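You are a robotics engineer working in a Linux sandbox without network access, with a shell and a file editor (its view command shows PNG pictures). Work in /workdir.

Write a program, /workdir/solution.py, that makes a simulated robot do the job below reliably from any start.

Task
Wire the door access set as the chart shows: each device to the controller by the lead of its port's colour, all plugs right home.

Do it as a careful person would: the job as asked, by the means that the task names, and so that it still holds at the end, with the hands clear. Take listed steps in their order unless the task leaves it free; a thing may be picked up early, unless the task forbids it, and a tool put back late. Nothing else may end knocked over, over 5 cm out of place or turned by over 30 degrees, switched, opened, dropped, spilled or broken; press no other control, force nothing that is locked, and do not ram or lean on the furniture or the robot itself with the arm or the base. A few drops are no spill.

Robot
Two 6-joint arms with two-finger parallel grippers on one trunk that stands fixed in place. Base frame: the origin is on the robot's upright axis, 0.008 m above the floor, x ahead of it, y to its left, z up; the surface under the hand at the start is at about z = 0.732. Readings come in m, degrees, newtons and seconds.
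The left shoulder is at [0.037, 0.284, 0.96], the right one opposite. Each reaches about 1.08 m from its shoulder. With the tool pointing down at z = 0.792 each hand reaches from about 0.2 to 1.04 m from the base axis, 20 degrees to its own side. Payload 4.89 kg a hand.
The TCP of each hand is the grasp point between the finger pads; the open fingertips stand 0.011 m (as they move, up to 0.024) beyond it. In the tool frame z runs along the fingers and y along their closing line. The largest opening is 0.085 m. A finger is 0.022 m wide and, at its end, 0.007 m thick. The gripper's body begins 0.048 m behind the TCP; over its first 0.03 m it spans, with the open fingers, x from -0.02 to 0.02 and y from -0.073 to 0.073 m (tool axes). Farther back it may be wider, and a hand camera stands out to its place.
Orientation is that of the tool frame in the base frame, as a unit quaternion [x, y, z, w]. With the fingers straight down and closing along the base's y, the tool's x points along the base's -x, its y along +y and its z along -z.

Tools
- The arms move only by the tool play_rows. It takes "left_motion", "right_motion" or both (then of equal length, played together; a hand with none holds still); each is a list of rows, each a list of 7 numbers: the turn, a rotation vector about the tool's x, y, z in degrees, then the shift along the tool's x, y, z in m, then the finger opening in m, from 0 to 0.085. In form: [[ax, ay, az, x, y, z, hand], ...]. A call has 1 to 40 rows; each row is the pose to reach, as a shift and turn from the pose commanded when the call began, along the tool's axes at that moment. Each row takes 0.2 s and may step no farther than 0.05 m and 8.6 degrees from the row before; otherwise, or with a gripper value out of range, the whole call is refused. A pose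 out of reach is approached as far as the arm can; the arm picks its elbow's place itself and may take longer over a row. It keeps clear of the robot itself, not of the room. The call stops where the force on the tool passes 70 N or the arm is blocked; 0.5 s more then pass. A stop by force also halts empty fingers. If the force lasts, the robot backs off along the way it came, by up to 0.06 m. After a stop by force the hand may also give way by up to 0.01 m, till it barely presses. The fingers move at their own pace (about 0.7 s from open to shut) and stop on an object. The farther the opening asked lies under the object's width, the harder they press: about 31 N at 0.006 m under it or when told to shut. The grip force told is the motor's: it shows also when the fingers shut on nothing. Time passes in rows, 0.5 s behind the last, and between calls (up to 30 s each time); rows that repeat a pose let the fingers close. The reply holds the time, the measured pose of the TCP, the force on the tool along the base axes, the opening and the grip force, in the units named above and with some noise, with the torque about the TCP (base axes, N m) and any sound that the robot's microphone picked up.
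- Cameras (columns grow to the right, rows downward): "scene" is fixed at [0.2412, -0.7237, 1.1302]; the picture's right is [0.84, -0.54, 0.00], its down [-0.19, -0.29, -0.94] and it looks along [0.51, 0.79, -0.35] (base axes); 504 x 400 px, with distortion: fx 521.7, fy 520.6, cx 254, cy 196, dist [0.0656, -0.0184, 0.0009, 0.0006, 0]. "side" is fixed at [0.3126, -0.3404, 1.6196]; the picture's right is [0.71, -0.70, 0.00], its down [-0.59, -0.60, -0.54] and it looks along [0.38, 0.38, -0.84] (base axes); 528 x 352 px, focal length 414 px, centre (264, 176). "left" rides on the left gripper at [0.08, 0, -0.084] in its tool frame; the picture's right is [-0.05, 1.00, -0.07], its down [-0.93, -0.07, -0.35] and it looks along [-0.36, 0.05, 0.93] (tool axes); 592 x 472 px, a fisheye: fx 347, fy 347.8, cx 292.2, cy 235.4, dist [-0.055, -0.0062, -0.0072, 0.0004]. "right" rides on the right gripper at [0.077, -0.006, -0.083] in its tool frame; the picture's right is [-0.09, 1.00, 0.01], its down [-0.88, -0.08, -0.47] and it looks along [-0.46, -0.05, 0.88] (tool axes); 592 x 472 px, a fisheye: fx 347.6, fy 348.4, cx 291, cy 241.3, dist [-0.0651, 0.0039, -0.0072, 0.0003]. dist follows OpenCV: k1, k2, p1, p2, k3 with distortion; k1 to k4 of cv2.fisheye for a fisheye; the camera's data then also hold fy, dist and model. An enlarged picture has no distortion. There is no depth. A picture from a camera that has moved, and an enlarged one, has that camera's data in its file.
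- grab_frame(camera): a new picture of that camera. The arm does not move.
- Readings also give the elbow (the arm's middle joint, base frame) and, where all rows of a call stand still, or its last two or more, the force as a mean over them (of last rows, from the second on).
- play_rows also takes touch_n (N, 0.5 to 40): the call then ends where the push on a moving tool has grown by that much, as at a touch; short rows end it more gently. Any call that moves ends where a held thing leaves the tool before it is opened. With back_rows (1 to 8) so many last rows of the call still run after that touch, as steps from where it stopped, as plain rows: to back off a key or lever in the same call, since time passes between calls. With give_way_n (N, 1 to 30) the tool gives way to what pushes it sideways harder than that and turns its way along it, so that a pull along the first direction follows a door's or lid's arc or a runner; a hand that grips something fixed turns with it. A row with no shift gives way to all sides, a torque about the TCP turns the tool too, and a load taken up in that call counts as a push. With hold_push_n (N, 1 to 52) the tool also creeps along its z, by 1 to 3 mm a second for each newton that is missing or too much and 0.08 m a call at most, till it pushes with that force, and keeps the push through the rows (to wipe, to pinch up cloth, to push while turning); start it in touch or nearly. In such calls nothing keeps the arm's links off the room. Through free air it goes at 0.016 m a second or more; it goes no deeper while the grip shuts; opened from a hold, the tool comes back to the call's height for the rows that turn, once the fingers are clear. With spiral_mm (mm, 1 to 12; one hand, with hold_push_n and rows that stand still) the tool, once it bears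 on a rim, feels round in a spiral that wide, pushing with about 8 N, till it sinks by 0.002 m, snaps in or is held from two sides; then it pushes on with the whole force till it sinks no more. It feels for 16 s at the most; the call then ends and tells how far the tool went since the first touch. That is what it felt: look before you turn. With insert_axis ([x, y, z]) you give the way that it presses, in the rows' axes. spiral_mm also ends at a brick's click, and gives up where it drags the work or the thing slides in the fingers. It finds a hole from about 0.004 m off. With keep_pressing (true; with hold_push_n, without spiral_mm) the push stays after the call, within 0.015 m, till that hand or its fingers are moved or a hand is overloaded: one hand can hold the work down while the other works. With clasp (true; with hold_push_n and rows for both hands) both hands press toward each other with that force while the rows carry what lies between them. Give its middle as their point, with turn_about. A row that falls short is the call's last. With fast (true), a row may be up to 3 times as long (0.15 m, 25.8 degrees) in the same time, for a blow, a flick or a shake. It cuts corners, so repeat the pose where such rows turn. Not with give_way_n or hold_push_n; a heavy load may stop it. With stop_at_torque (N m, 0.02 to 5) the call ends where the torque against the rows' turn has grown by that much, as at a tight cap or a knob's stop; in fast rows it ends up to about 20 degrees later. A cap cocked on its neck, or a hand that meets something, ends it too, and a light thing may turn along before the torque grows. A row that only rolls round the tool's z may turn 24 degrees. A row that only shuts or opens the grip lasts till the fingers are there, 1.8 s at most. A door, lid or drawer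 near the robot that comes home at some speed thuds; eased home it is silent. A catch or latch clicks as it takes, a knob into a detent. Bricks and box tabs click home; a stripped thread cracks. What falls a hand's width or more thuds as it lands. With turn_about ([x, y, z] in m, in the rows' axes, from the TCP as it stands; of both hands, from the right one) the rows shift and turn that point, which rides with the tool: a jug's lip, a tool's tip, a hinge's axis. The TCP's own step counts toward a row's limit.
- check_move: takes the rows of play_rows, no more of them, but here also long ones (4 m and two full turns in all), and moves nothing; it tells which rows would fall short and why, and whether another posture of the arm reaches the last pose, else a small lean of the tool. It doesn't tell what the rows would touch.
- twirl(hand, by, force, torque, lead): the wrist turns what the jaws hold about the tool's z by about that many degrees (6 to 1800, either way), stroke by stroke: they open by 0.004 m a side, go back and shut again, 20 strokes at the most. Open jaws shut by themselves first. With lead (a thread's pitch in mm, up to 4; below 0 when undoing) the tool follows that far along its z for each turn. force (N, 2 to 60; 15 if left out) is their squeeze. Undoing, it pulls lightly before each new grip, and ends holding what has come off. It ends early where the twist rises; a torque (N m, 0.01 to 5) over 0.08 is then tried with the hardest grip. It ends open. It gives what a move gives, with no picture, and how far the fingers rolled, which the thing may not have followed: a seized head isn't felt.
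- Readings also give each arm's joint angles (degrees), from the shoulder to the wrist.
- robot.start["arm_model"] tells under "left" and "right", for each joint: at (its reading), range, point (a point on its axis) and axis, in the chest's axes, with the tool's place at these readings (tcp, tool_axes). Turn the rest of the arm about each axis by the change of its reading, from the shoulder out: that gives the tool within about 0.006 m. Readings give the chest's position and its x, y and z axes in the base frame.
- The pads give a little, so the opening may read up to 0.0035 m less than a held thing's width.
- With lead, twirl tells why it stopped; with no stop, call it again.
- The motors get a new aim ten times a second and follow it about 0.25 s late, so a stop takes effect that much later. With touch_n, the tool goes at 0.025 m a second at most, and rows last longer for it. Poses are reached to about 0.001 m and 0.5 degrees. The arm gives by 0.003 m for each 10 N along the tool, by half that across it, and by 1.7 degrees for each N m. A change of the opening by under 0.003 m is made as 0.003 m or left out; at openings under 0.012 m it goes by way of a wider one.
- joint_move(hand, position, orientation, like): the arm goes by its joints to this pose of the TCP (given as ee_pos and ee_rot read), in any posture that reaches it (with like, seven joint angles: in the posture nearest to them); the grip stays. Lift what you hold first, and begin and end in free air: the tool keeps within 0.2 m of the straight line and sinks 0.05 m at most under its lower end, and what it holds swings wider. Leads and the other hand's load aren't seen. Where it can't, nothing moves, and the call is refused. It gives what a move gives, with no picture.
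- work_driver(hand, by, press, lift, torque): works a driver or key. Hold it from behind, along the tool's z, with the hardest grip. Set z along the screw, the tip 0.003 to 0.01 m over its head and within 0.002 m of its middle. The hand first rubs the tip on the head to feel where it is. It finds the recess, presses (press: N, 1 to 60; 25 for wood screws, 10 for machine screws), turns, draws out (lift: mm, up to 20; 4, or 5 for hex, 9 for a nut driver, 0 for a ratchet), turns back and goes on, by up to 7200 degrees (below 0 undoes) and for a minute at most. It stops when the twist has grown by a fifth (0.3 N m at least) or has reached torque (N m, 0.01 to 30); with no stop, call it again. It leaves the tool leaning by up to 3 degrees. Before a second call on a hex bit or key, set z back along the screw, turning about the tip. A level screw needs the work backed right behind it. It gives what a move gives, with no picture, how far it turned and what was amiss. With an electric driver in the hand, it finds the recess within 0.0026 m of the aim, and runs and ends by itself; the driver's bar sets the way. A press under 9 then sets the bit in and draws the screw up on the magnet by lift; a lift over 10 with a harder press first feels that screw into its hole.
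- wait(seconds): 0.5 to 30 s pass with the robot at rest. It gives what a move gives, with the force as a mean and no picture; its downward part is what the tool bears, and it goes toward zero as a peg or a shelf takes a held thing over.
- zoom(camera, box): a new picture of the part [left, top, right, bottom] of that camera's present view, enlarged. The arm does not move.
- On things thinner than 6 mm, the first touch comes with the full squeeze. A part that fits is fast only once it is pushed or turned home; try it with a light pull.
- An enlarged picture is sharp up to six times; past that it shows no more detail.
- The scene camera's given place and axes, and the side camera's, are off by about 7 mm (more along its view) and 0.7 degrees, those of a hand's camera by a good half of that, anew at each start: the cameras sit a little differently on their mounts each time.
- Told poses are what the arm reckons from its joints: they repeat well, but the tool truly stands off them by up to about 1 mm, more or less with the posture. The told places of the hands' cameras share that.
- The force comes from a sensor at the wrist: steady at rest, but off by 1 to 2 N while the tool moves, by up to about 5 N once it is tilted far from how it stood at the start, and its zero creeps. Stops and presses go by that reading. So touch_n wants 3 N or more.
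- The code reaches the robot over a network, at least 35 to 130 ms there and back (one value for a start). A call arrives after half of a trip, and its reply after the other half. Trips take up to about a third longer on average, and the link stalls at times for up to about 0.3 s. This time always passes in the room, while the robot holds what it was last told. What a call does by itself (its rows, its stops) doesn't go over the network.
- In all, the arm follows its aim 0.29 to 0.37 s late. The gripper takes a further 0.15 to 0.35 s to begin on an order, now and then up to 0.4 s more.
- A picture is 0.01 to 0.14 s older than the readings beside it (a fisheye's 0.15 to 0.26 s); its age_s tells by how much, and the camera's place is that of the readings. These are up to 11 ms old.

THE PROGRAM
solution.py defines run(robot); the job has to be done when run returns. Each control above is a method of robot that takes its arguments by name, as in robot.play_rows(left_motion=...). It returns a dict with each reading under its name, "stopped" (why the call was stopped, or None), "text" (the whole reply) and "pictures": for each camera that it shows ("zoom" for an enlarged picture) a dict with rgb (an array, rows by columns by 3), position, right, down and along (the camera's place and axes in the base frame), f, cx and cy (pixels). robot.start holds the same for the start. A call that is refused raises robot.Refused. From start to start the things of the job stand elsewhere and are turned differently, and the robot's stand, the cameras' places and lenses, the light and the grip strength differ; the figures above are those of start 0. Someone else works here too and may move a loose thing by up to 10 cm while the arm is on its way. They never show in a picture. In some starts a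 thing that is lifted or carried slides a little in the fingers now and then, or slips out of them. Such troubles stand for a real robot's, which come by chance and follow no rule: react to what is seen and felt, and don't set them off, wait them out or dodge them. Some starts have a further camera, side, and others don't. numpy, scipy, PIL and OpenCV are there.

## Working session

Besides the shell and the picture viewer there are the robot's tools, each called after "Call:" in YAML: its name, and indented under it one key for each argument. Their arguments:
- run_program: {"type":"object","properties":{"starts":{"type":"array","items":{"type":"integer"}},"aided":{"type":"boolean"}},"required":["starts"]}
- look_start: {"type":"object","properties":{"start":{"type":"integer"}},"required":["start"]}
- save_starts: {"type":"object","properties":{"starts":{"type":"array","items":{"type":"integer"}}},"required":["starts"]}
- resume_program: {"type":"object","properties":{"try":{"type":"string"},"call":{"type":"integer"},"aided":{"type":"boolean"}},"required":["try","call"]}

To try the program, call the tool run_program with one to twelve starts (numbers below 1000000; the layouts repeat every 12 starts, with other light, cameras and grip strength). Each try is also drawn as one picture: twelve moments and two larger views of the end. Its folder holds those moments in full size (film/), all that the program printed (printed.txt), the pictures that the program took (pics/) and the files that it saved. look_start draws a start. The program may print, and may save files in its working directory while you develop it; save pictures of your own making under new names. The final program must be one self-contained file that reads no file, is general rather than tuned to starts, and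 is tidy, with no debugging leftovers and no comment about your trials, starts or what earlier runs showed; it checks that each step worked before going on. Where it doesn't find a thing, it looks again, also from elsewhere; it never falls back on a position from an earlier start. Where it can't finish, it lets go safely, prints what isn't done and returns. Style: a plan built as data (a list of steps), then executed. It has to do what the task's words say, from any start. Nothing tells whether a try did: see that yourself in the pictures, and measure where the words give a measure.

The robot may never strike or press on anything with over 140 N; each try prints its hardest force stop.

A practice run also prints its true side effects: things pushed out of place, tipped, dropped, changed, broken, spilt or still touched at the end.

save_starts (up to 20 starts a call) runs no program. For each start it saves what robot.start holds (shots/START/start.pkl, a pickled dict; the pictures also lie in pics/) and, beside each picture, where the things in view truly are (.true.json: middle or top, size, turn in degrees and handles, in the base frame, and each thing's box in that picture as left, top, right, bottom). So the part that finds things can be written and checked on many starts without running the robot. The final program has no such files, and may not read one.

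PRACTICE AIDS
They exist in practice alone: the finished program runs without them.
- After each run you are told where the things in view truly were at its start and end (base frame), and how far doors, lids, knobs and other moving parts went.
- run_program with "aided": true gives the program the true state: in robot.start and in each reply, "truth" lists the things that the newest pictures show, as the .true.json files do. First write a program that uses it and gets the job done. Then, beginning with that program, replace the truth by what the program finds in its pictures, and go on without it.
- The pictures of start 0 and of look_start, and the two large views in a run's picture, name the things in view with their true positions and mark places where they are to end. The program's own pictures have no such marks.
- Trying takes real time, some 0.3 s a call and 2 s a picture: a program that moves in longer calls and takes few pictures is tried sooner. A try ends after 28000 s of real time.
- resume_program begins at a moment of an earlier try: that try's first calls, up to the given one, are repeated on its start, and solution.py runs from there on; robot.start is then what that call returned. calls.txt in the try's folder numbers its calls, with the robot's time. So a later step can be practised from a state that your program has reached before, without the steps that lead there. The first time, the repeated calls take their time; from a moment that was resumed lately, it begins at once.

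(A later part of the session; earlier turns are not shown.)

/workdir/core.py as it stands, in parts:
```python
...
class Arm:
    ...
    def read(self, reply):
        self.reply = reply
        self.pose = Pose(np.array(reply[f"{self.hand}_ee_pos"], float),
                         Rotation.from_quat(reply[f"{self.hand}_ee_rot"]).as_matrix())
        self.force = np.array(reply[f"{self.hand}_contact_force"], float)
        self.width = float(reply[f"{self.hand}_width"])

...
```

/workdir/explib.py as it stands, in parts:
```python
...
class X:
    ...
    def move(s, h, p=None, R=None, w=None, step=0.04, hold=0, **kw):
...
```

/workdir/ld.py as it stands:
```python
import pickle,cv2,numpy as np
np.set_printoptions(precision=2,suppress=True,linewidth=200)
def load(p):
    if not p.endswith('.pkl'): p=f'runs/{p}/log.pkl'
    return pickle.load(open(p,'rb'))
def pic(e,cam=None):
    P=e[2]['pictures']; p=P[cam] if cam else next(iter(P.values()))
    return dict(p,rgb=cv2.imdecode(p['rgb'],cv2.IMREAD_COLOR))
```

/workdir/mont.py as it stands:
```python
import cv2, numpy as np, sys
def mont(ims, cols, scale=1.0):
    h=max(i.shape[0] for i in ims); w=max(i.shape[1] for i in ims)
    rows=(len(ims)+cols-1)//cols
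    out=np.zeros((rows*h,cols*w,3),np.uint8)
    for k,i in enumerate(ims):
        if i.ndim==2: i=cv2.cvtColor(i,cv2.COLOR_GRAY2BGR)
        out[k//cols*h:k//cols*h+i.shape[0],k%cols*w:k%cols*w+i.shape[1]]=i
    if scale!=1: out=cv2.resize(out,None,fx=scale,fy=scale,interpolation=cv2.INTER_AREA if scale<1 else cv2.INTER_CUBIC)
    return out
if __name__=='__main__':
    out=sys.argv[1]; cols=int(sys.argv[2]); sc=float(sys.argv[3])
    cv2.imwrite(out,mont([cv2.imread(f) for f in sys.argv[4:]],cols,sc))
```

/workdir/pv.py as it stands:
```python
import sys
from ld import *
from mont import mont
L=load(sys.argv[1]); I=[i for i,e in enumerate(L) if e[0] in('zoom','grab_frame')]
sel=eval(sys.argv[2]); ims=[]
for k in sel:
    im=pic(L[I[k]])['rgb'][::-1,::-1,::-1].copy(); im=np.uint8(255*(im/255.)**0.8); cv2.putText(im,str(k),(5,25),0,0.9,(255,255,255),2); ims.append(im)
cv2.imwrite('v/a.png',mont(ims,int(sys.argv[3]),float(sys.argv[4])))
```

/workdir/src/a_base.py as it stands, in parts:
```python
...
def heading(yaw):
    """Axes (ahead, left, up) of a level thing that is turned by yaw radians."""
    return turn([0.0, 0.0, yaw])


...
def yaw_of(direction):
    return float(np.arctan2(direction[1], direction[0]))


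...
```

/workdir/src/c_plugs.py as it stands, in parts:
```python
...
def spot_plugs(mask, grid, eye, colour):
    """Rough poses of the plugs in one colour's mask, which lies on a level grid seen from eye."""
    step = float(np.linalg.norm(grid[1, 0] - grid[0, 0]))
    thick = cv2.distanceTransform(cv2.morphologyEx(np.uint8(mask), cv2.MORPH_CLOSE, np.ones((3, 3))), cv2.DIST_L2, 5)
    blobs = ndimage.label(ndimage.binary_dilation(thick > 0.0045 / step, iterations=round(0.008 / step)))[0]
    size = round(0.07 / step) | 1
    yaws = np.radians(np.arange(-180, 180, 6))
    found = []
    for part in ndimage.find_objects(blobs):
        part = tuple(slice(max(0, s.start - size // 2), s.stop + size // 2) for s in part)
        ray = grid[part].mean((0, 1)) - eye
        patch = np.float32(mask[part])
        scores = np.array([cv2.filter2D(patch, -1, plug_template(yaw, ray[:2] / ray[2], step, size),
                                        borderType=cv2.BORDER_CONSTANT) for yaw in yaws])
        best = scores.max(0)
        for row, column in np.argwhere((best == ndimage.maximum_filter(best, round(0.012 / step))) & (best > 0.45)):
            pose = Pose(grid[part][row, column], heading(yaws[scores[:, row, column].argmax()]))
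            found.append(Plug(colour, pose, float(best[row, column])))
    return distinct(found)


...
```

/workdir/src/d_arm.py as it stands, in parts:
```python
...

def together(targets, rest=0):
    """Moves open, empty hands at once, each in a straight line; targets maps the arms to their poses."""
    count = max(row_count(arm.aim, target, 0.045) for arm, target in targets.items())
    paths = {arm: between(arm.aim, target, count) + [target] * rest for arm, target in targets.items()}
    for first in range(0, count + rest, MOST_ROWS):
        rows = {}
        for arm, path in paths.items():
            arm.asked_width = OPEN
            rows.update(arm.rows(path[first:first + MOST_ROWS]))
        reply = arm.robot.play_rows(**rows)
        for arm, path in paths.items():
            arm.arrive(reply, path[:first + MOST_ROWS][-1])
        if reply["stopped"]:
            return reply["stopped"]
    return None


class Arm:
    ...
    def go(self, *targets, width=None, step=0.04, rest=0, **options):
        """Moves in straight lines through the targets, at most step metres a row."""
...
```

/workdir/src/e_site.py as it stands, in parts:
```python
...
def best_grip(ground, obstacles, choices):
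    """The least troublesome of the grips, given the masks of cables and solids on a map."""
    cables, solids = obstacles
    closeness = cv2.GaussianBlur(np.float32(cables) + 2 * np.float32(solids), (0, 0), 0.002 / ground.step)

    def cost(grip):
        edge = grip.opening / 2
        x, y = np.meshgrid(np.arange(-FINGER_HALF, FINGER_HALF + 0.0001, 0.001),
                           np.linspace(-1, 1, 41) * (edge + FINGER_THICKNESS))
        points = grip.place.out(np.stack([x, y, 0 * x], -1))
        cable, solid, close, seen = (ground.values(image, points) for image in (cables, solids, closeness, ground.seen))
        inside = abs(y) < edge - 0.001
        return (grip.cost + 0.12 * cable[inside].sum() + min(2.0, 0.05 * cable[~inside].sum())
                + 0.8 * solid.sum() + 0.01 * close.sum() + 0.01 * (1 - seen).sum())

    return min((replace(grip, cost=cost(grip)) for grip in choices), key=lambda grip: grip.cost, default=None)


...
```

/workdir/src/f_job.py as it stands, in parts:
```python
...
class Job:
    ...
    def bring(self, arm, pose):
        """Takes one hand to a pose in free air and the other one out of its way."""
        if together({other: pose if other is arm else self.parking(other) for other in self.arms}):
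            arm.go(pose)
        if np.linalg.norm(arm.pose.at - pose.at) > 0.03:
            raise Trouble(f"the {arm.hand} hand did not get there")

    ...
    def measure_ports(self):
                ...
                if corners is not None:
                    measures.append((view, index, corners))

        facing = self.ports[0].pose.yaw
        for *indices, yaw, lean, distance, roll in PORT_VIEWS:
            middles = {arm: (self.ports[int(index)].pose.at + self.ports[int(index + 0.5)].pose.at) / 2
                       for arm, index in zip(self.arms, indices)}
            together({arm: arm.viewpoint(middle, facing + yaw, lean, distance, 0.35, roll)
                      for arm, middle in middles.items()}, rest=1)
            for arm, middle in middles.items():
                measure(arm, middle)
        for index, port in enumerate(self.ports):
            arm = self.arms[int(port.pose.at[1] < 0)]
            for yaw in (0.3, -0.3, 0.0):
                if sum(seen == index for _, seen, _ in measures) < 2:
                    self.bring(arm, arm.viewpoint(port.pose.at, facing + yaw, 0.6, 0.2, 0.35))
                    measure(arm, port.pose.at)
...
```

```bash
        level = Pose(plug.pose.at, heading(plug.pose.yaw))
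        ground = Map(view, self.palettes[view.hand], board, level.out(level_grid((-0.1, -0.07), (0.07, 0.07), 0.0, 0.0007)))
        found = [seen for seen in ground.loose_plugs(plug.colour) if np.linalg.norm(seen.pose.at - plug.pose.at) < 0.025]
        if not found:
            raise Trouble("the plug is no longer where it was seen")
        others = self.others(plug)
        move.shots = [self.shot(view, plug.colour)]
        plug = max(found, key=lambda seen: seen.quality - 20 * np.linalg.norm(seen.pose.at - plug.pose.at))
        move.plug = plug = fit_plug(move.shots, plug, [0.003, 0.003, 0.001, 0.03, 0.03, 0.1], board.scale)
        obstacles = ground.obstacles(plug, others)
        move.grip = best_grip(ground, obstacles, body_grips(plug))
        note("examine", f"q {plug.quality:.2f} cost {move.grip.cost:.1f} at {mm(plug.pose.into(move.grip.place.at))} open {mm(move.grip.opening)}", obstacles=obstacles)  # DEV
        if move.grip.cost > BLOCKED:
            grip = best_grip(ground, obstacles, cable_grips(ground.cable(plug)))
            if grip is not None and grip.cost < move.grip.cost:
                move.grip, move.direct = grip, False
                note("cablegrip", f"cost {move.grip.cost:.1f} at {mm(plug.pose.into(move.grip.place.at))} open {mm(move.grip.opening)}")  # DEV

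    def grip_pose(self, move):
        place = move.grip.place.at
        on_body = np.linalg.norm(place - move.plug.pose.at) < 0.02
        floor = max(self.board.table, move.plug.pose.at[2] - self.board.half[2] - (0.0 if on_body else 0.01))
        return tips_at([*place[:2], floor + 0.0008 + FINGER_HALF * abs(np.sin(move.lean))], move.grip.place.yaw, move.lean)

    def approach(self, move):
        """Hovers over the plug and measures it once more, now from two sides."""
        arm, before = move.arm, move.plug
        hover = backed(self.grip_pose(move), HOVER)
        if arm.go(hover.shifted(0.035 * UP), hover, width=max(move.grip.opening, 0.024), step=0.025):
            raise Trouble("the way to the plug is blocked")
        move.shots.append(self.shot(arm.look_at(before.pose.at, 0.04), before.colour))
        move.plug = fit_plug(move.shots, before, [0.003, 0.003, 0.004, 0.15, 0.1, 0.1], self.board.scale)
        note("approach", f"q {move.plug.quality:.2f} moved {mm(before.pose.into(move.plug.pose.at))} z {mm(move.plug.pose.at[2] - self.board.half[2] - self.board.table)} ypr {eul(move.plug.pose.axes)}")  # DEV
        if fit_plug(move.shots[1:], move.plug, np.full(6, 0.0003), self.board.scale, (0.0006,)).quality < 0.3:
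            raise Trouble("the plug does not lie as it did")
        self.board.plug_bottoms.append(move.plug.pose.at[2] - self.board.half[2])
        was, now = (Pose(plug.pose.at, heading(plug.pose.yaw)) for plug in (before, move.plug))
        move.grip.place = now * was.inverse() * move.grip.place

    def pick(self, move):
        arm, target = move.arm, self.grip_pose(move)
        arm.aim = arm.pose
        arm.go(backed(target, HOVER - 0.005), target, width=move.grip.opening, step=0.004, touch_n=5)
        short = arm.pose.at[2] - target.at[2]
        note("down", f"off {mm(arm.pose.at - target.at)} F {arm.force} w {mm(arm.width)}")  # DEV
        if short > 0.0065:
            raise Trouble("the fingers met something beside the plug")
        arm.go(arm.aim, width=0.0, rest=1)
        move.held = arm.pose.inverse() * move.plug.pose
        note("shut", f"w {mm(arm.width)} F {arm.force} held {mm(move.held.at)} grip {arm.reply[arm.hand + '_grasp_force']}")  # DEV
        if abs(move.held.at[0]) > 0.02:
            if not 0.001 < arm.width < 0.0095:
                raise Trouble("the cable is not between the fingers")
            return
        if not 2 * self.board.half[2] - 0.002 < arm.width < 2 * self.board.half[1] + 0.002:
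            raise Trouble("the plug is not square between the fingers")
        ahead = unit(move.held.axes[:, 0] * [1, 0, 1])
        move.held = Pose(move.held.at * [1, 0, 1], np.column_stack([ahead, [0, 1, 0], np.cross(ahead, [0, 1, 0])]))

    def take_along(self, move, *plug_poses):
        """Carries the held plug through these poses, feeling for a snagged lead."""
        arm, width = move.arm, move.arm.width
        stopped = arm.go(*(pose * move.held.inverse() for pose in plug_poses), step=0.02, touch_n=10)
        note("carry", f"w {mm(arm.width)} F {arm.force} {stopped or ''}")  # DEV
        if arm.width < width - 0.0035:
            move.held = None
            raise Trouble("the plug slipped out")
        if stopped:
            raise Trouble("the lead is caught")

    # ------------------------------------------------------------ laying a plug out for a better grip

    def free_place(self, plug, near, yaw):
        """The pose nearest to a point at which the plug would lie clear of everything."""
        ground = self.map_of(Plug(plug.colour, Pose(near, np.eye(3))))
        cables, solids = ground.obstacles(plug, self.others(plug))
        room = cv2.distanceTransform(np.uint8(ground.seen & ~cables & ~solids), cv2.DIST_L2, 5) * ground.step
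        places, ahead = ground.grid[::4, ::4], heading(yaw)[:, 0]
        clear = np.min([ground.values(room, places + ahead * along) + spare
                        for along, spare in ((-0.012, 0.0), (0.008, 0.0), (0.028, 0.015))], axis=0)
        cost = (np.linalg.norm((places - near)[..., :2], axis=-1) + 6 * np.clip(0.026 - clear, 0, None)
                + 5 * np.clip(abs(self.board.pose.into(places)[..., 0] + 0.13) - 0.08, 0, None))
        return Pose(places.reshape(-1, 3)[cost.argmin()], heading(yaw))

    def lay_out(self, move):
        """Draws the plug out from among the others and lays it where it is free and points at the board."""
        now = move.arm.pose * move.held
        by_cable = abs(move.held.at[0]) > 0.02
        drawn = now.shifted(0.003 * UP - (0.04 if by_cable else 0.0) * now.axes[:, 0])
        near = drawn.at if by_cable else (drawn.at + move.port.pose.out([-0.15, 0, 0])) / 2
        place = self.free_place(move.plug, near, np.clip(now.yaw, -0.5, 0.5))
        height = 0.02 if np.linalg.norm(place.at - drawn.at) < 0.06 else LIFT
        note("layout", f"by {mm(place.at - now.at)}")  # DEV
        self.take_along(move, drawn, drawn.shifted(height * UP), place.shifted(height * UP))

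    def let_go(self, move):
        """Sets down what is held, unless it sticks in its port, opens the fingers and draws the hand up."""
        arm = move.arm
        if move.held is not None and not move.port.filled:
            above = (arm.pose * move.held).at[2] - self.board.half[2] - self.board.table
            if above > 0.004:
                back = np.clip(self.board.pose.into((arm.pose * move.held).at)[0] + 0.06, 0.0, 0.04)
                clear = arm.pose.shifted(-back * self.board.pose.axes[:, 0])
                arm.go(clear, clear.shifted(-above * UP), step=0.004, touch_n=6)
        move.held = None
        arm.aim = arm.pose
        if arm.asked_width == 0.0:
            arm.go(arm.aim, width=max(arm.width + 0.008, 0.014), rest=1)
        rise = self.board.table + 0.08 + FINGER_TIP - arm.pose.at[2]
        if rise > 0:
            arm.aim = arm.pose
            arm.go(backed(arm.pose, rise), step=0.02)

    # ------------------------------------------------------------ plugging in

    def before_port(self, move, gap, height=0.0):
        """Pose of the plug with its body that far from the port's face and that much above the hole."""
        return self.board.seat(move.port).nudged([-gap, 0.0, height, 0, 0, 0])

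    def showing_pose(self, move):
        """Pose before the port at which the camera sees the plug's front edge against the bare face."""
        sight = move.held.into(move.arm.mount.at) - self.board.half * [1, 0, 1]
        return self.before_port(move, 0.021, 0.021 * sight[2] / -sight[0] - self.board.half[2] + 0.002)

    def carry(self, move):
        now = move.arm.pose * move.held
        lifted = now.shifted(max(0.02, self.board.table + self.board.half[2] + LIFT - now.at[2]) * UP)
        back = max(0.0, self.board.pose.into(now.at)[0] + 0.055)
        over = self.before_port(move, 0.04, LIFT + self.board.half[2] - PORT_HEIGHT)
        self.take_along(move, lifted, lifted.shifted(-back * self.board.pose.axes[:, 0]), over, self.showing_pose(move))

    def check_hold(self, move):
        """Measures how the plug sits in the fingers now."""
        arm = move.arm
        expected = Plug(move.plug.colour, arm.pose * move.held)
        shots = [self.shot(arm.look_at(expected.pose.at, 0.03), expected.colour)]
        seen = fit_plug(shots, expected, [0.002, 0.001, 0.002, 0.01, 0.1, 0.01], self.board.scale, tool=arm.pose)
        note("hold", f"q {seen.quality:.2f} by {mm(expected.pose.into(seen.pose.at))} {eul(expected.pose.axes.T @ seen.pose.axes)}", held=(move.held.at, move.held.axes), colour=expected.colour)  # DEV
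        if seen.quality < 0.35:
            raise Trouble("the plug has shifted in the fingers")
        move.held = arm.pose.inverse() * seen.pose

    def push(self, move):
        """Pushes along the port's axis in short steps until the plug snaps home, bears on the rim or sticks."""
        arm, port = move.arm, move.port
        home, axis = self.board.seat(port) * move.held.inverse(), port.pose.axes[:, 0]
        finger_room = self.board.half[0] + move.held.at[0] * -1 - FINGER_HALF - 0.001
        fingers = home.axes[:, 2]
        yielding = 0.00015 * (fingers - axis * (fingers @ axis)) * (fingers @ axis)
        start, unloaded = arm.aim, arm.force
        travel = force = 0.0
        trace = []  # DEV
        while travel < 0.035:
            travel += 0.001 if port.seated else 0.0035 if force < 10 else 0.002
            stopped = arm.go(start.shifted(travel * axis + force * yielding), step=0.002)
            force, gap = (unloaded - arm.force) @ axis, (home.at - arm.pose.at) @ axis
            trace.append(f"{gap * 1e3:.1f}:{force:.0f}" + "!" * arm.heard("snap"))  # DEV
            port.filled = port.filled or gap < TIP_LENGTH[port.colour] * self.board.scale - 0.003
            if port.seated:
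                break
            port.seated = arm.heard("snap") and gap < 0.004
            if stopped or force > (MOST_PUSH if port.filled else 16.0) or gap < -finger_room:
                break
        note("push", " ".join(trace) + f" side {np.round(((arm.force - unloaded) @ port.pose.axes)[1:], 0)} {'' if port.seated else 'NOSNAP'}")  # DEV
        arm.go(Pose(arm.pose.at - 0.0005 * axis, arm.aim.axes), step=0.004)

    def insert(self, move):
        arm, port = move.arm, move.port
        for searching in (False, True):
            if searching:
                arm.go(*(pose * move.held.inverse() for pose in (self.before_port(move, 0.021), self.showing_pose(move))),
                       step=0.006)
                self.check_hold(move)
            entry = self.before_port(move, TIP_LENGTH[port.colour] + 0.0025) * move.held.inverse()
            arm.aim = arm.pose
            arm.go(self.before_port(move, 0.021) * move.held.inverse(), entry, step=0.005)
            arm.settle(entry)
            if searching:
                arm.play([arm.aim] * 5, hold_push_n=12, spiral_mm=4,
                         insert_axis=(arm.aim.axes.T @ port.pose.axes[:, 0]).tolist())
                port.seated, arm.aim = arm.heard("snap"), arm.pose
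                note("SPIRAL", f"{mm((arm.pose.at - entry.at) @ port.pose.axes)} {arm.reply['stopped']}")  # DEV
            self.push(move)
            if port.filled:
                return
        raise Trouble("the tip did not find the hole")

    def plug_in_next(self):
        """Takes the most convenient loose plug to its port, or to a place where it can be gripped."""
        wanted = sum(not port.filled for port in self.ports)
        for lookout in LOOKOUTS:
            self.survey(lookout)
            if len(self.loose) == wanted or any(len(self.pairs(colour)) == len(self.board.empty_ports(colour)) > 0
                                                for colour in HUES):
                break
        move = self.choose()
        try:
            for step in (self.examine, self.approach, self.pick):
                step(move)
            for step in (self.carry, self.check_hold, self.insert) if move.direct else (self.lay_out,):
                step(move)
        except Trouble as trouble:
            self.failures[move.port] += 1
            print(f"{move.port.name}: {trouble}")
        finally:
            self.let_go(move)

    def wire(self):
        for _ in range(20):
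            if all(port.filled for port in self.ports):
                return
            self.plug_in_next()

    def inspect(self):
        for port in self.ports:
            if port.filled:
                seat = self.board.seat(port)
                arm = self.arms[int(port.pose.at[1] < 0)]
                shots = [self.shot(self.view_from_above(arm, seat, 0.15, 0.04), port.colour)]
                seen = fit_plug(shots, Plug(port.colour, seat), [0.003, 0.0005, 0.0002, 0.01, 0.01, 0.02], self.board.scale)
                note("inspect", f"{port.name} snap {port.seated} q {seen.quality:.2f} {mm(seat.into(seen.pose.at))}", index=self.ports.index(port))  # DEV

    def withdraw(self):
        together({arm: self.parking(arm) for arm in self.arms})


def run(robot):
    robot = Spy(robot)  # DEV
    job = Job(robot)
    plan = [job.find_ports, job.measure_ports, job.wire, job.inspect]
    try:
        for step in plan:
            step()
    except (Trouble, robot.Refused) as trouble:
        print(f"Stopped: {trouble}")
    finally:
        job.withdraw()
        save_log()  # DEV
    undone = [port.name for port in job.ports if not port.seated]
    print("Not done: " + ", ".join(undone) if undone else "All ten plugs are home.")
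E
cat > dbg.py <<'E'


# ---- development only
import pickle as _pickle, time as _time
LOG = []; NOTES = []; CLOCK = [0.0]
class Spy:
    def __init__(s, robot):
        s._r = robot; s.start = robot.start; s.Refused = robot.Refused
        LOG.append(('start', {}, s._pack(robot.start)))
    def _pack(s, r):
        r = dict(r)
        r['pictures'] = {k: dict(p, rgb=cv2.imencode('.png', p['rgb'])[1]) for k, p in r.get('pictures', {}).items()}
        return r
    def __getattr__(s, name):
        f = getattr(s._r, name)
        def call(**kw):
            r = f(**kw)
            LOG.append((name, kw, s._pack(r)))
            CLOCK[0] = r.get('clock', CLOCK[0])
            for l in r['text'].splitlines():
                if l.startswith('heard') and l != 'heard: snap': note('SOUND', l)
            if r.get('stopped') and 'as much as was asked' not in r['stopped']: note('STOP', r['stopped'][:200])
            return r
        return call
def note(tag, text='', **kw):
    LOG.append(('note', dict(kw, tag=tag, text=text), {}))
    if text: NOTES.append(f"{CLOCK[0]:.0f} p{sum(e[0] in ('zoom', 'grab_frame') for e in LOG) - 1} {tag} {text}")
def mm(v): return np.round(np.asarray(v) * 1000, 1).tolist()
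def eul(R): return np.round(Rotation.from_matrix(R).as_euler('ZYX', degrees=True), 1).tolist()
def save_log():
    _pickle.dump(LOG, open('log.pkl', 'wb')); open('notes.txt', 'w').write('\n'.join(NOTES) + '\n')
E
sed -i 's/^import itertools$/import itertools\nfrom collections import Counter/; s/import ConvexHull, cKDTree/import ConvexHull/' src/a_base.py
cat > build.sh <<'E'
cat src/[a-y]_*.py dbg.py > core.py
cat src/[a-y]_*.py | grep -v '# DEV$' > final.py
cp core.py solution.py
E
sh build.sh; python3 -c "import core"; df -h . | tail -1
cat > t10.py <<'E'
from ld import *
from core import *
import core,time,sys
exec(open('k0.py').read())
L=load('data/ins0.pkl'); st=dict(L[0][2]); st['pictures']={k:pic(L[0],k) for k in st['pictures']}
class R: start=st
job=Job(R); job.ports=PORTS; job.board=Board(PORTS,SCALE)
S=[e for e in load('data/survey0.pkl') if e['tag']=='top']
core.together=lambda *a,**k:None
for a,e in zip(job.arms,S):
    a.fix=np.array(FIX[a.hand]); a.look=(lambda a=a,e=e:View(e['pic'],a.hand,a.fix)); a.pose.at[1]=0.19*SIDE[a.hand]
t=time.time(); job.survey(); print(time.time()-t); m=job.choose(); print(time.time()-t)
I=[i for i,e in enumerate(L) if e[0] in('zoom','grab_frame')]
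job.view_from_above=lambda *a:View(pic(L[I[14]]),'right',np.array(FIX['right']))
m.plug=min(job.loose,key=lambda p:p.pose.at[1]); job.examine(m); print(time.time()-t)
print(job.free_place(m.plug,m.plug.pose.at,0).at,m.plug.pose.at); print(time.time()-t)
print('\n'.join(NOTES))
E
python3 t10.py
```

```text
/dev/vda        252G  2.0G   80G   3% /
1.7379944324493408
8.096567392349243
8.383913278579712
[ 0.69 -0.32  0.74] [ 0.69 -0.31  0.74]
8.971417427062988
0 p-1 loose r0.99 r0.98 o1.00 o0.99 y0.99 y0.96 g1.00 g1.00 b1.00 b0.99
0 p-1 choose red port of the device left lean 0.2 direct True at [0.7  0.04] yaw -42 | r1.5 r7.0 o5.1 o4.6 y9.5 y7.3 g4.3 g5.0 b7.9 b2.4
0 p-1 examine q 0.87 cost 1.4 at [-2.0, -1.6, 0.0] open 22.8
```

```bash
cd /workdir && python3 - <<'E'
s=open('src/e_site.py').read()
s=s.replace('''    cables, solids = obstacles
    closeness = cv2.GaussianBlur(np.float32(cables) + 2 * np.float32(solids), (0, 0), 0.002 / ground.step)
''','''    cables, solids = np.float32(obstacles)
    images = cables, solids, cv2.GaussianBlur(cables + 2 * solids, (0, 0), 0.002 / ground.step), np.float32(ground.seen)
''').replace("for image in (cables, solids, closeness, ground.seen))","for image in images)")
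open('src/e_site.py','w').write(s)
E
sh build.sh; python3 t10.py
```

```text
1.7171225547790527
8.199365615844727
8.49161410331726
[ 0.69 -0.32  0.74] [ 0.69 -0.31  0.74]
9.115649700164795
0 p-1 loose r0.99 r0.98 o1.00 o0.99 y0.99 y0.96 g1.00 g1.00 b1.00 b0.99
0 p-1 choose red port of the device left lean 0.2 direct True at [0.7  0.04] yaw -42 | r1.5 r7.0 o5.1 o4.6 y9.5 y7.3 g4.3 g5.0 b7.9 b2.4
0 p-1 examine q 0.87 cost 1.4 at [-2.0, -1.6, 0.0] open 22.8
```

Call:
run_program:
  starts: [0,8]

```text
start 0: the program ran to its end; ended at 504 s after 291 calls; force stops 0; side effects: none; picture: runs/007_start0/film.png
truly, at the start (base frame, m): blue lead middle [0.678, 0.205, 0.735]; blue plug middle [0.794, 0.266, 0.739], turned -85.0 degrees; blue plug middle [0.77, 0.198, 0.739], turned -59.0 degrees; red lead middle [0.61, 0.044, 0.735]; red plug middle [0.701, 0.04, 0.739], turned -130.0 degrees; red plug middle [0.698, -0.055, 0.739], turned -147.0 degrees; yellow lead middle [0.717, -0.066, 0.735]; yellow plug middle [0.822, -0.072, 0.739], turned -114.0 degrees; yellow plug middle [0.824, -0.101, 0.739], turned -89.0 degrees; orange lead middle [0.665, -0.238, 0.735]; orange plug middle [0.768, -0.161, 0.739], turned -82.0 degrees; orange plug middle [0.772, -0.277, 0.739], turned -78.0 degrees; green lead middle [0.569, -0.288, 0.733]; green plug middle [0.663, -0.233, 0.739], turned -85.0 degrees; green plug middle [0.695, -0.313, 0.739], turned -85.0 degrees
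truly, at the end (base frame, m): blue lead middle [0.724, 0.066, 0.746]; blue plug middle [0.771, 0.232, 0.741], turned -31.0 degrees; blue plug middle [0.84, -0.034, 0.766], turned -92.0 degrees; red lead middle [0.705, 0.114, 0.741]; red plug middle [0.846, 0.187, 0.766], turned -92.0 degrees; red plug middle [0.703, -0.052, 0.739], turned -176.0 degrees; yellow lead middle [0.717, -0.066, 0.735]; yellow plug middle [0.822, -0.072, 0.739], turned -114.0 degrees; yellow plug middle [0.824, -0.101, 0.739], turned -89.0 degrees; orange lead middle [0.737, -0.263, 0.748]; orange plug middle [0.834, -0.151, 0.765], turned -92.0 degrees; orange plug middle [0.827, -0.38, 0.766], turned -92.0 degrees; green lead middle [0.683, -0.137, 0.743]; green plug middle [0.839, -0.073, 0.766], turned -92.0 degrees; green plug middle [0.652, -0.308, 0.739], turned -172.0 degrees
red port of the device: the plug does not lie as it did
blue port of the device: the plug does not lie as it did
blue port of the device: the plug does not lie as it did
blue port of the device: the plug does not lie as it did
green port of the device: the plug does not lie as it did
green port of the device: the plug does not lie as it did
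green port of the device: the plug does not lie as it did
blue port of the device: the plug does not lie as it did
green port of the device: the plug does not lie as it did
blue port of the device: the plug does not lie as it did
green port of the device: the plug does not lie as it did
red port of the device: the plug has shifted in the fingers
red port of the controller: the plug does not lie as it did
red port of the controller: the plug does not lie as it did
red port of the controller: the plug does not lie as it did
Not done: blue port of the device, red port of the controller, yellow port of the controller, yellow port of the device, green port of the device

start 8: the program ran to its end; ended at 487 s after 280 calls; force stops 0; side effects: none; picture: runs/007_start8/film.png
truly, at the start (base frame, m): blue lead middle [0.742, 0.328, 0.735]; blue plug middle [0.846, 0.413, 0.738], turned -48.0 degrees; blue plug middle [0.82, 0.343, 0.738], turned -42.0 degrees; red lead middle [0.71, 0.159, 0.736]; red plug middle [0.784, 0.251, 0.738], turned -64.0 degrees; red plug middle [0.829, 0.161, 0.738], turned -64.0 degrees; yellow lead middle [0.691, 0.091, 0.735]; yellow plug middle [0.81, 0.117, 0.739], turned -102.0 degrees; yellow plug middle [0.785, 0.019, 0.738], turned -102.0 degrees; orange lead middle [0.676, -0.077, 0.735]; orange plug middle [0.811, -0.075, 0.738], turned -95.0 degrees; orange plug middle [0.744, -0.106, 0.738], turned -73.0 degrees; green lead middle [0.678, -0.182, 0.735]; green plug middle [0.804, -0.228, 0.738], turned -140.0 degrees; green plug middle [0.726, -0.256, 0.738], turned -110.0 degrees
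truly, at the end (base frame, m): blue lead middle [0.742, 0.328, 0.735]; blue plug middle [0.846, 0.413, 0.738], turned -48.0 degrees; blue plug middle [0.82, 0.343, 0.738], turned -42.0 degrees; red lead middle [0.778, 0.199, 0.747]; red plug middle [0.876, 0.304, 0.764], turned -88.0 degrees; red plug middle [0.876, 0.121, 0.763], turned -90.0 degrees; yellow lead middle [0.777, 0.013, 0.744]; yellow plug middle [0.844, 0.101, 0.743], turned -118.0 degrees; yellow plug middle [0.879, -0.112, 0.765], turned -90.0 degrees; orange lead middle [0.749, -0.203, 0.747]; orange plug middle [0.812, -0.08, 0.738], turned -49.0 degrees; orange plug middle [0.877, -0.262, 0.766], turned -90.0 degrees; green lead middle [0.679, -0.182, 0.735]; green plug middle [0.804, -0.228, 0.738], turned -140.0 degrees; green plug middle [0.727, -0.257, 0.738], turned -111.0 degrees
blue port of the controller: the plug does not lie as it did
orange port of the controller: the plug does not lie as it did
orange port of the controller: the plug does not lie as it did
orange port of the controller: the plug does not lie as it did
blue port of the controller: the plug does not lie as it did
yellow port of the controller: the plug does not lie as it did
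green port of the controller: the plug does not lie as it did
yellow port of the controller: the plug does not lie as it did
green port of the controller: the plug does not lie as it did
blue port of the controller: the plug does not lie as it did
yellow port of the controller: the lead is caught
blue port of the device: the plug does not lie as it did
green port of the controller: the plug does not lie as it did
blue port of the controller: the plug does not lie as it did
green port of the device: the plug does not lie as it did
yellow port of the controller: the lead is caught
Not done: blue port of the device, blue port of the controller, green port of the controller, yellow port of the controller, orange port of the controller, green port of the device
```

```bash
cd /workdir; head -64 runs/007_start0/notes.txt | cut -c1-190
```

```text
31 p25 ports n 50 scale 0.982 mis 0.007
34 p27 loose r1.00 r0.99 o0.99 o0.99 y0.99 y0.93 g0.99 g0.99 b1.00 b0.99
34 p27 choose red port of the device left lean 0.2 direct True at [0.699 0.042] yaw -42 | r1.3 r6.8 o5.1 o4.6 y9.5 y7.9 g4.3 g5.1 b8.0 b2.5
44 p28 examine q 0.08 cost 3.6 at [-2.0, -0.0, -0.0] open 22.0
47 p29 approach q 0.07 moved [-0.4, 0.1, 0.1] z 0.2 ypr [-0.0, 0.6, 1.5]
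51 p31 loose r0.99 r0.99 o0.99 o0.97 y0.99 y0.91 g1.00 g1.00 b1.00 b0.99
51 p31 choose blue port of the controller left lean 0.2 direct True at [0.767 0.196] yaw 30 | r5.1 r8.6 o5.1 o4.6 y9.4 y8.2 g4.3 g5.0 b8.0 b2.5
60 p32 examine q 0.80 cost 0.4 at [-2.0, -0.0, 0.0] open 26.0
62 p33 approach q 0.51 moved [0.6, 0.5, -1.9] z -1.2 ypr [31.3, 0.1, -1.8]
66 p33 down off [0.2, 0.0, 0.1] F [-0.1 -0.1  2.1] w 26.4
67 p33 shut w 15.6 F [0.8 0.  2.2] held [-2.4, 0.1, 20.8] grip 30.5
81 p33 carry w 15.6 F [-1.2 -0.4  1. ] 
81 p34 hold q 0.64 by [0.1, -0.2, 0.5] [-0.0, -0.3, -0.0]
91 p34 push 11.7:0 8.9:3 6.2:4 4.3:9 0.5:9! -0.3:11 side [1. 2.] 
97 p36 loose r0.99 r0.93 o1.00 o0.97 y1.00 y0.94 g1.00 g0.99 b0.98
97 p36 choose blue port of the device left lean 0.2 direct True at [0.782 0.228] yaw 60 | r6.0 r8.9 o5.1 o4.6 y9.5 y7.5 g4.3 g5.2 b-1.8
106 p37 examine q 0.07 cost 4.1 at [-2.0, 0.0, 0.0] open 22.0
109 p38 approach q 0.06 moved [-0.0, 0.9, 0.2] z 0.3 ypr [2.9, -0.2, 0.3]
113 p40 loose r0.99 r0.92 o1.00 o0.98 y0.99 y0.94 g1.00 g0.99 b0.99
113 p40 choose blue port of the device left lean 0.2 direct True at [0.782 0.228] yaw 54 | r6.0 r8.9 o5.0 o4.5 y11.0 y9.6 g4.3 g5.1 b0.3
121 p41 examine q 0.05 cost 3.9 at [-2.0, -0.0, 0.0] open 22.0
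124 p42 approach q 0.04 moved [2.3, 1.0, 0.0] z 0.1 ypr [-2.7, -0.4, 3.3]
128 p44 loose r0.99 r0.91 o0.98 o0.98 y0.99 y0.93 g1.00 g0.99 b0.98
128 p44 choose blue port of the device left lean 0.2 direct True at [0.782 0.228] yaw 54 | r6.1 r8.9 o5.0 o4.5 y9.5 y8.2 g4.3 g5.1 b2.3
137 p45 examine q 0.04 cost 3.9 at [-2.0, 0.0, 0.0] open 22.0
140 p46 approach q 0.04 moved [1.6, 0.6, 2.0] z 2.0 ypr [-1.1, 0.7, -0.4]
144 p48 loose r0.98 r0.92 o0.99 o0.99 y0.99 y0.95 g1.00 g0.99 b0.98
144 p48 choose green port of the controller right lean 0.2 direct True at [ 0.659 -0.234] yaw 6 | r5.9 r8.9 o5.0 o4.5 y9.4 y6.5 g4.3 g5.0 b4.3
152 p49 examine q 0.81 cost 0.4 at [-2.0, 0.0, 0.0] open 26.0
154 p50 approach q 0.59 moved [-0.0, 0.2, -0.0] z 0.9 ypr [3.7, 1.6, -0.9]
158 p50 down off [-0.1, -0.3, -0.1] F [-0.4 -0.2  0. ] w 26.4
160 p50 shut w 15.6 F [-0.4 -0.7  0.7] held [-2.6, -0.3, 20.4] grip 31.0
172 p50 carry w 15.6 F [-0.7 -0.3 -0.2] 
172 p51 hold q 0.65 by [0.7, -0.6, 0.3] [-0.0, -0.8, -0.0]
184 p51 push 12.9:0 9.7:3 6.6:3 4.7:8 1.4:9 -0.4:14! -0.4:17 side [-4.  3.] 
190 p53 loose r0.98 r0.90 o0.99 o0.99 y0.98 y0.78 g1.00 b0.99
190 p53 choose green port of the device right lean 0.2 direct True at [ 0.648 -0.31 ] yaw -72 | r6.1 r8.9 o1.0 o0.5 y16.7 y11.2 g0.1 b4.2
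199 p54 examine q 0.03 cost 4.2 at [-2.0, -0.0, 0.0] open 22.0
202 p55 approach q 0.19 moved [-4.5, -4.9, 0.1] z 0.1 ypr [9.3, 0.9, -9.0]
206 p57 loose r0.98 r0.91 o1.00 o0.99 y0.99 y0.80 g0.99 b0.99
206 p57 choose orange port of the device right lean 0.2 direct True at [ 0.779 -0.277] yaw -12 | r6.2 r8.9 o1.0 o0.5 y16.7 y10.9 g2.1 b4.3
214 p58 examine q 0.86 cost 0.4 at [-2.0, 0.0, 0.0] open 26.0
217 p59 approach q 0.51 moved [0.3, 1.0, -1.2] z -0.8 ypr [-13.2, -1.5, -2.1]
221 p59 down off [-0.3, 0.3, 0.5] F [-0.4 -0.4  0.1] w 25.5
222 p59 shut w 16.1 F [-0.1  0.2  1.2] held [-3.0, -0.3, 21.7] grip 30.7
231 p59 carry w 15.6 F [-0.5 -0.4  0.3] 
231 p60 hold q 0.64 by [-0.1, -1.1, 0.1] [-0.0, -0.2, -0.0]
241 p60 push 8.3:0 5.9:4 3.7:9 0.5:9 -1.4:14! -1.4:17 side [-2.  3.] 
247 p62 loose r0.99 r0.91 o1.00 y0.96 y0.79 g0.98 b0.99
247 p62 choose orange port of the controller right lean 0.2 direct True at [ 0.798 -0.166] yaw 30 | r6.4 r8.9 o-3.5 y16.6 y11.1 g2.7 b4.2
255 p63 examine q 0.82 cost 0.4 at [-2.0, -0.0, 0.0] open 26.0
258 p64 approach q 0.49 moved [-0.2, 0.3, 0.6] z 1.6 ypr [30.7, 6.7, -0.2]
261 p64 down off [0.4, 0.3, 0.7] F [-0.1 -0.1  0. ] w 26.0
262 p64 shut w 15.6 F [ 0.  -0.5  0.2] held [-2.2, -0.1, 20.8] grip 30.4
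268 p64 carry w 15.6 F [-1.  -0.4  0.2] 
268 p65 hold q 0.60 by [-0.6, -0.2, 0.2] [0.0, -4.8, -0.1]
277 p65 push 9.0:4 8.1:10 6.3:11 5.6:16 4.8:21 1.5:15! 1.0:17 side [0. 4.] 
284 p67 loose r0.98 r0.92 y0.99 y0.76 g0.98 b0.99
284 p67 choose green port of the device right lean 0.2 direct True at [ 0.649 -0.309] yaw -78 | r6.1 r8.9 y16.5 y10.2 g0.7 b4.2
291 p68 examine q 0.01 cost 4.5 at [-2.0, -0.0, -0.0] open 22.0
295 p69 approach q 0.01 moved [0.0, 0.4, 0.4] z 0.4 ypr [-0.0, 0.1, 1.4]
298 p71 loose r0.99 r0.93 y1.00 y0.75 g0.98 b0.99
298 p71 choose green port of the device right lean 0.2 direct True at [ 0.65  -0.307] yaw -84 | r5.9 r8.9 y16.5 y10.7 g2.9 b4.2
306 p72 examine q 0.01 cost 4.5 at [-2.0, -0.0, -0.0] open 22.0
```

```bash
cd /workdir && python3 - <<'E'
s=open('src/c_plugs.py').read()
s=s.replace('''    thick = cv2.distanceTransform''','''    axes = heading(yaw_of(grid[1, 0] - grid[0, 0]))
    thick = cv2.distanceTransform''').replace("ray = grid[part].mean((0, 1)) - eye","ray = (grid[part].mean((0, 1)) - eye) @ axes").replace("heading(yaws[scores[:, row, column].argmax()]))","axes @ heading(yaws[scores[:, row, column].argmax()]))")
open('src/c_plugs.py','w').write(s)
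s=open('src/f_job.py').read()
s=s.replace('''for other in self.arms}):
            arm.go(pose)''','''for other in self.arms}):
            arm.go(pose, rest=1)''').replace("width=max(move.grip.opening, 0.024), step=0.025)","width=max(move.grip.opening, 0.024), step=0.025, rest=2)").replace("middles.items()}, rest=1)","middles.items()})")
open('src/f_job.py','w').write(s)
s=open('src/d_arm.py').read()
s=s.replace("def together(targets, rest=0):","def together(targets, rest=2):")
open('src/d_arm.py','w').write(s)
E
sh build.sh; python3 -m cProfile -s tottime t10.py | sed -n 8,20p | cut -c1-150; grep -B8 -A1 -E "hold q 0.[0-3]" runs/007_start0/notes.txt | cut -c1-190; grep -E "push|hold|SOUND|STOP" runs/007_start8/notes.txt | cut -c1-190;  grep -B6 -A1 -E "carry.*stopped" runs/007_start8/notes.txt | cut -c1-250
```

```text
0 p-1 examine q 0.87 cost 1.4 at [-2.0, -1.6, 0.0] open 22.8
         875857 function calls (857521 primitive calls) in 10.461 seconds

   Ordered by: internal time

   ncalls  tottime  percall  cumtime  percall filename:lineno(function)
      509    3.170    0.006    3.808    0.007 core.py:100(pixels_of_local)
     6960    1.303    0.000    1.303    0.000 {method 'reduce' of 'numpy.ufunc' objects}
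     2831    1.264    0.000    1.265    0.000 core.py:66(into)
      900    1.073    0.001    1.073    0.001 {filter2D}
      565    0.389    0.001    0.569    0.001 _polynomial_impl.py:711(polyval)
      253    0.371    0.001    0.371    0.001 {remap}
      253    0.331    0.001    1.608    0.006 core.py:129(inside)
368 p89 approach q 0.01 moved [-0.1, 0.3, 0.1] z 0.1 ypr [1.8, 0.1, -0.2]
372 p91 loose r0.99 r0.93 y1.00 y0.74 g0.99 b0.98
372 p91 choose red port of the device left lean 0.2 direct True at [0.705 0.037] yaw -36 | r7.5 r10.4 y16.5 y9.0 g8.8 b8.3
380 p92 examine q 0.07 cost 3.5 at [-2.0, 0.0, -0.0] open 22.0
382 p93 approach q 0.44 moved [0.0, 1.5, 1.4] z 1.4 ypr [-29.8, 10.6, 4.3]
386 p93 down off [-0.1, 0.2, 1.3] F [-0.7 -0.1  4.5] w 23.5
388 p93 shut w 16.1 F [-1.9 -1.8  4.9] held [-2.3, 0.9, 21.6] grip 30.9
399 p93 carry w 16.1 F [-1.8  0.4  0.2] 
399 p94 hold q 0.25 by [0.2, 0.3, -0.6] [-0.0, 1.5, 0.1]
409 p96 loose r0.99 r0.96 y0.96 y0.81 g0.99 b0.99
81 p34 hold q 0.71 by [0.3, -0.5, 0.7] [-0.1, -3.2, -0.1]
92 p34 push 7.7:0 5.3:5 3.7:7 2.2:15 -0.0:15 -1.9:16! -1.9:19 side [-2.  2.] 
192 p55 hold q 0.73 by [0.3, 1.3, 0.5] [-0.2, -0.7, 0.2]
201 p55 push 8.5:-0 6.0:4 3.5:9 0.7:9! -0.3:11 side [3. 3.] 
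228 p60 hold q 0.72 by [-0.1, 0.8, 0.1] [-0.0, -0.6, 0.1]
240 p60 push 8.5:2 6.8:8 4.7:14 4.2:17 0.9:16 -0.3:17! -0.3:21 side [3. 5.] 
273 p65 hold q 0.77 by [-0.2, -0.6, -0.3] [0.1, -0.0, -0.1]
286 p65 push 12.3:-0 9.1:3 6.4:4 4.8:10 2.6:10 1.7:15 -0.4:15! -0.4:18 side [-2.  4.] 
374 p88 examine q 0.74 cost 37.4 at [-11.0, -1.6, -0.1] open 22.8
374 p88 cablegrip cost 1.4 at [-54.1, -0.2, -1.2] open 18.0
377 p89 approach q 0.54 moved [-0.6, -0.4, 1.7] z 2.9 ypr [-14.2, 2.1, -2.4]
381 p89 down off [0.2, 0.3, 0.9] F [ 0.3 -1.3  0.2] w 18.5
382 p89 shut w 3.3 F [-0.1 -1.2  0. ] held [-54.0, -0.1, 29.3] grip 27.6
382 p89 layout by [-37.1, -13.9, -2.9]
384 p89 carry w 3.6 F [ 6.1 -0.7  1.7] stopped in row 2 (left hand): the force on the tool changed by as much as was asked; the commanded pose now lies on the row's line, as far along as the tool got
392 p91 loose o0.84 y0.95 g0.96 g0.52 b0.97 b0.96
--
460 p108 examine q 0.38 cost 29.1 at [-11.0, -1.6, -0.0] open 22.8
460 p108 cablegrip cost 1.2 at [-50.2, -0.2, -0.1] open 18.0
462 p109 approach q 0.42 moved [-0.5, -1.1, 1.7] z 1.8 ypr [-22.0, 2.5, -5.0]
466 p109 down off [-0.1, 0.2, 0.6] F [-0.4 -0.5  2.2] w 17.5
468 p109 shut w 3.3 F [-0.2 -2.   2.3] held [-50.2, 0.4, 29.4] grip 27.7
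468 p109 layout by [-43.2, 37.7, -1.8]
470 p109 carry w 3.3 F [ 5.2 -1.8  1.9] stopped in row 2 (left hand): the force on the tool changed by as much as was asked; the commanded pose now lies on the row's line, as far along as the tool got
476 p110 inspect red port of the device snap True q 0.79 [0.9, 1.2, 0.0]
```

View /workdir/runs/007_start8/film.png

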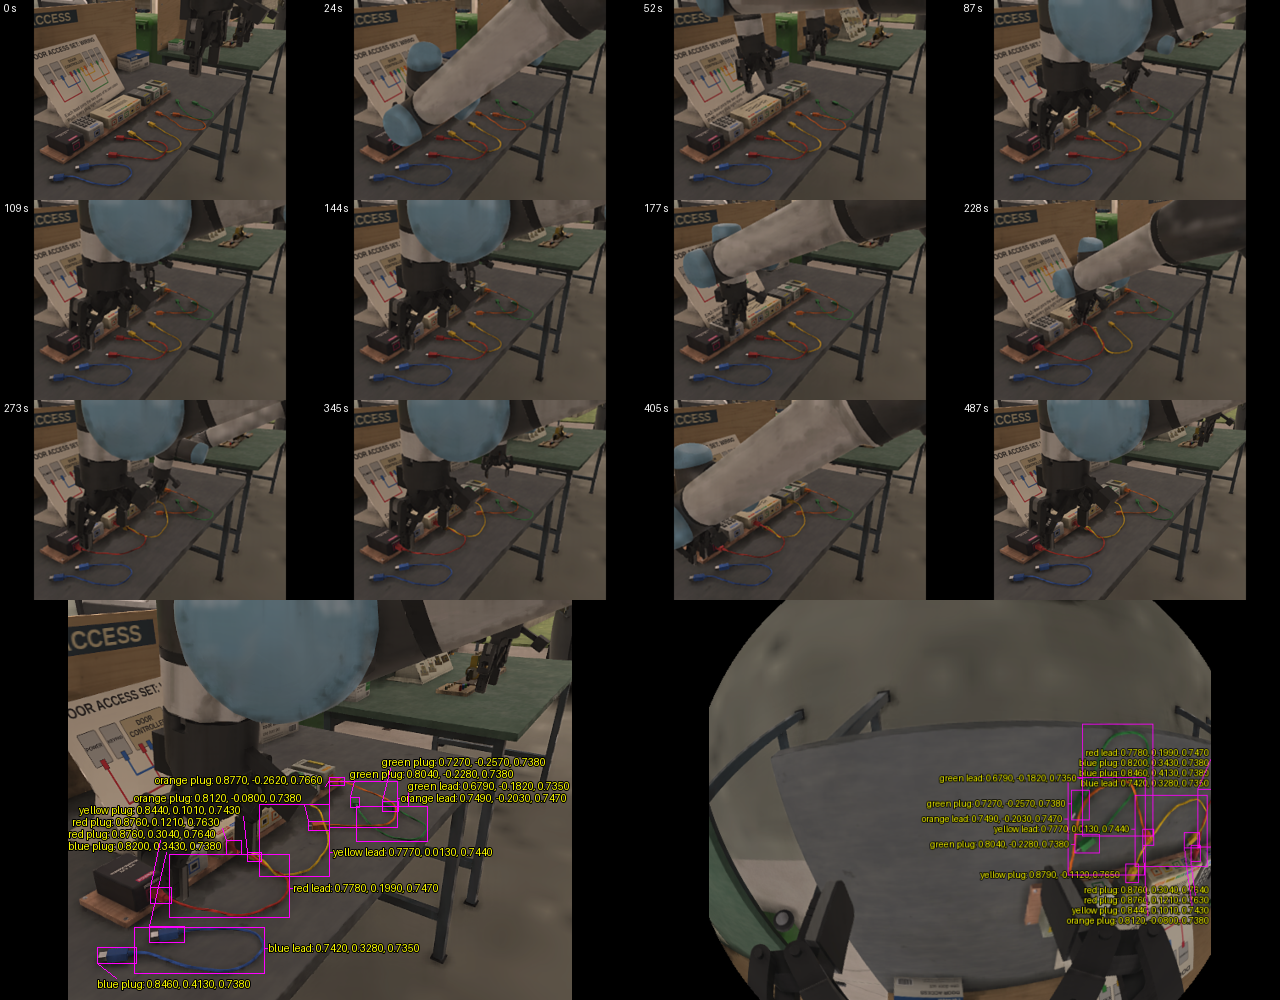

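```bash
cd /workdir && python3 pv.py 007_start8 "[86,88,89,90,108,109]" 3 0.85; grep inspect runs/007_start*/notes.txt; python3 - <<'E'
from ld import *
L=load('007_start8')
for i,e in enumerate(L):
    if e[0]=='play_rows' and 380<e[2]['clock']<388: print(e[2]['clock'],e[2]['left_ee_pos'],e[2]['left_contact_force'],e[2]['left_width'],np.array(e[1]['left_motion'][:2])[:,3:6]*1000)
E
```

```text
runs/007_start0/notes.txt:494 p112 inspect red port of the device snap True q 0.72 [1.1, -0.4, -0.0]
runs/007_start0/notes.txt:497 p113 inspect blue port of the controller snap True q 0.85 [0.2, 0.7, -0.0]
runs/007_start0/notes.txt:498 p114 inspect green port of the controller snap True q 0.84 [-0.6, -2.9, 0.0]
runs/007_start0/notes.txt:500 p115 inspect orange port of the controller snap True q 0.81 [1.3, -2.6, 0.0]
runs/007_start0/notes.txt:502 p116 inspect orange port of the device snap True q 0.88 [-0.3, -3.0, 0.0]
runs/007_start8/notes.txt:476 p110 inspect red port of the device snap True q 0.79 [0.9, 1.2, 0.0]
runs/007_start8/notes.txt:478 p111 inspect red port of the controller snap True q 0.82 [-0.5, -1.7, -0.0]
runs/007_start8/notes.txt:482 p112 inspect yellow port of the device snap True q 0.82 [2.0, 0.6, 0.0]
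runs/007_start8/notes.txt:484 p113 inspect orange port of the device snap True q 0.80 [1.9, -1.6, 0.0]
380.8 [0.7909, 0.1168, 0.7586] [0.3, -1.3, 0.2] 0.0185 [[-0.15 -0.04  2.27]
 [-0.3  -0.08  4.53]]
382.3 [0.7909, 0.1168, 0.7586] [-0.1, -1.2, 0.0] 0.0033 [[0. 0. 0.]
 [0. 0. 0.]]
384.4 [0.7872, 0.1193, 0.7611] [6.1, -0.7, 1.7] 0.0036 [[12.77  0.01 -4.1 ]
 [25.53  0.02 -8.19]]
385.6 [0.7873, 0.1184, 0.7615] [6.5, -0.4, 0.8] 0.0036 [[ 3.24 -0.82 -0.69]
 [ 6.48 -1.65 -1.37]]
```

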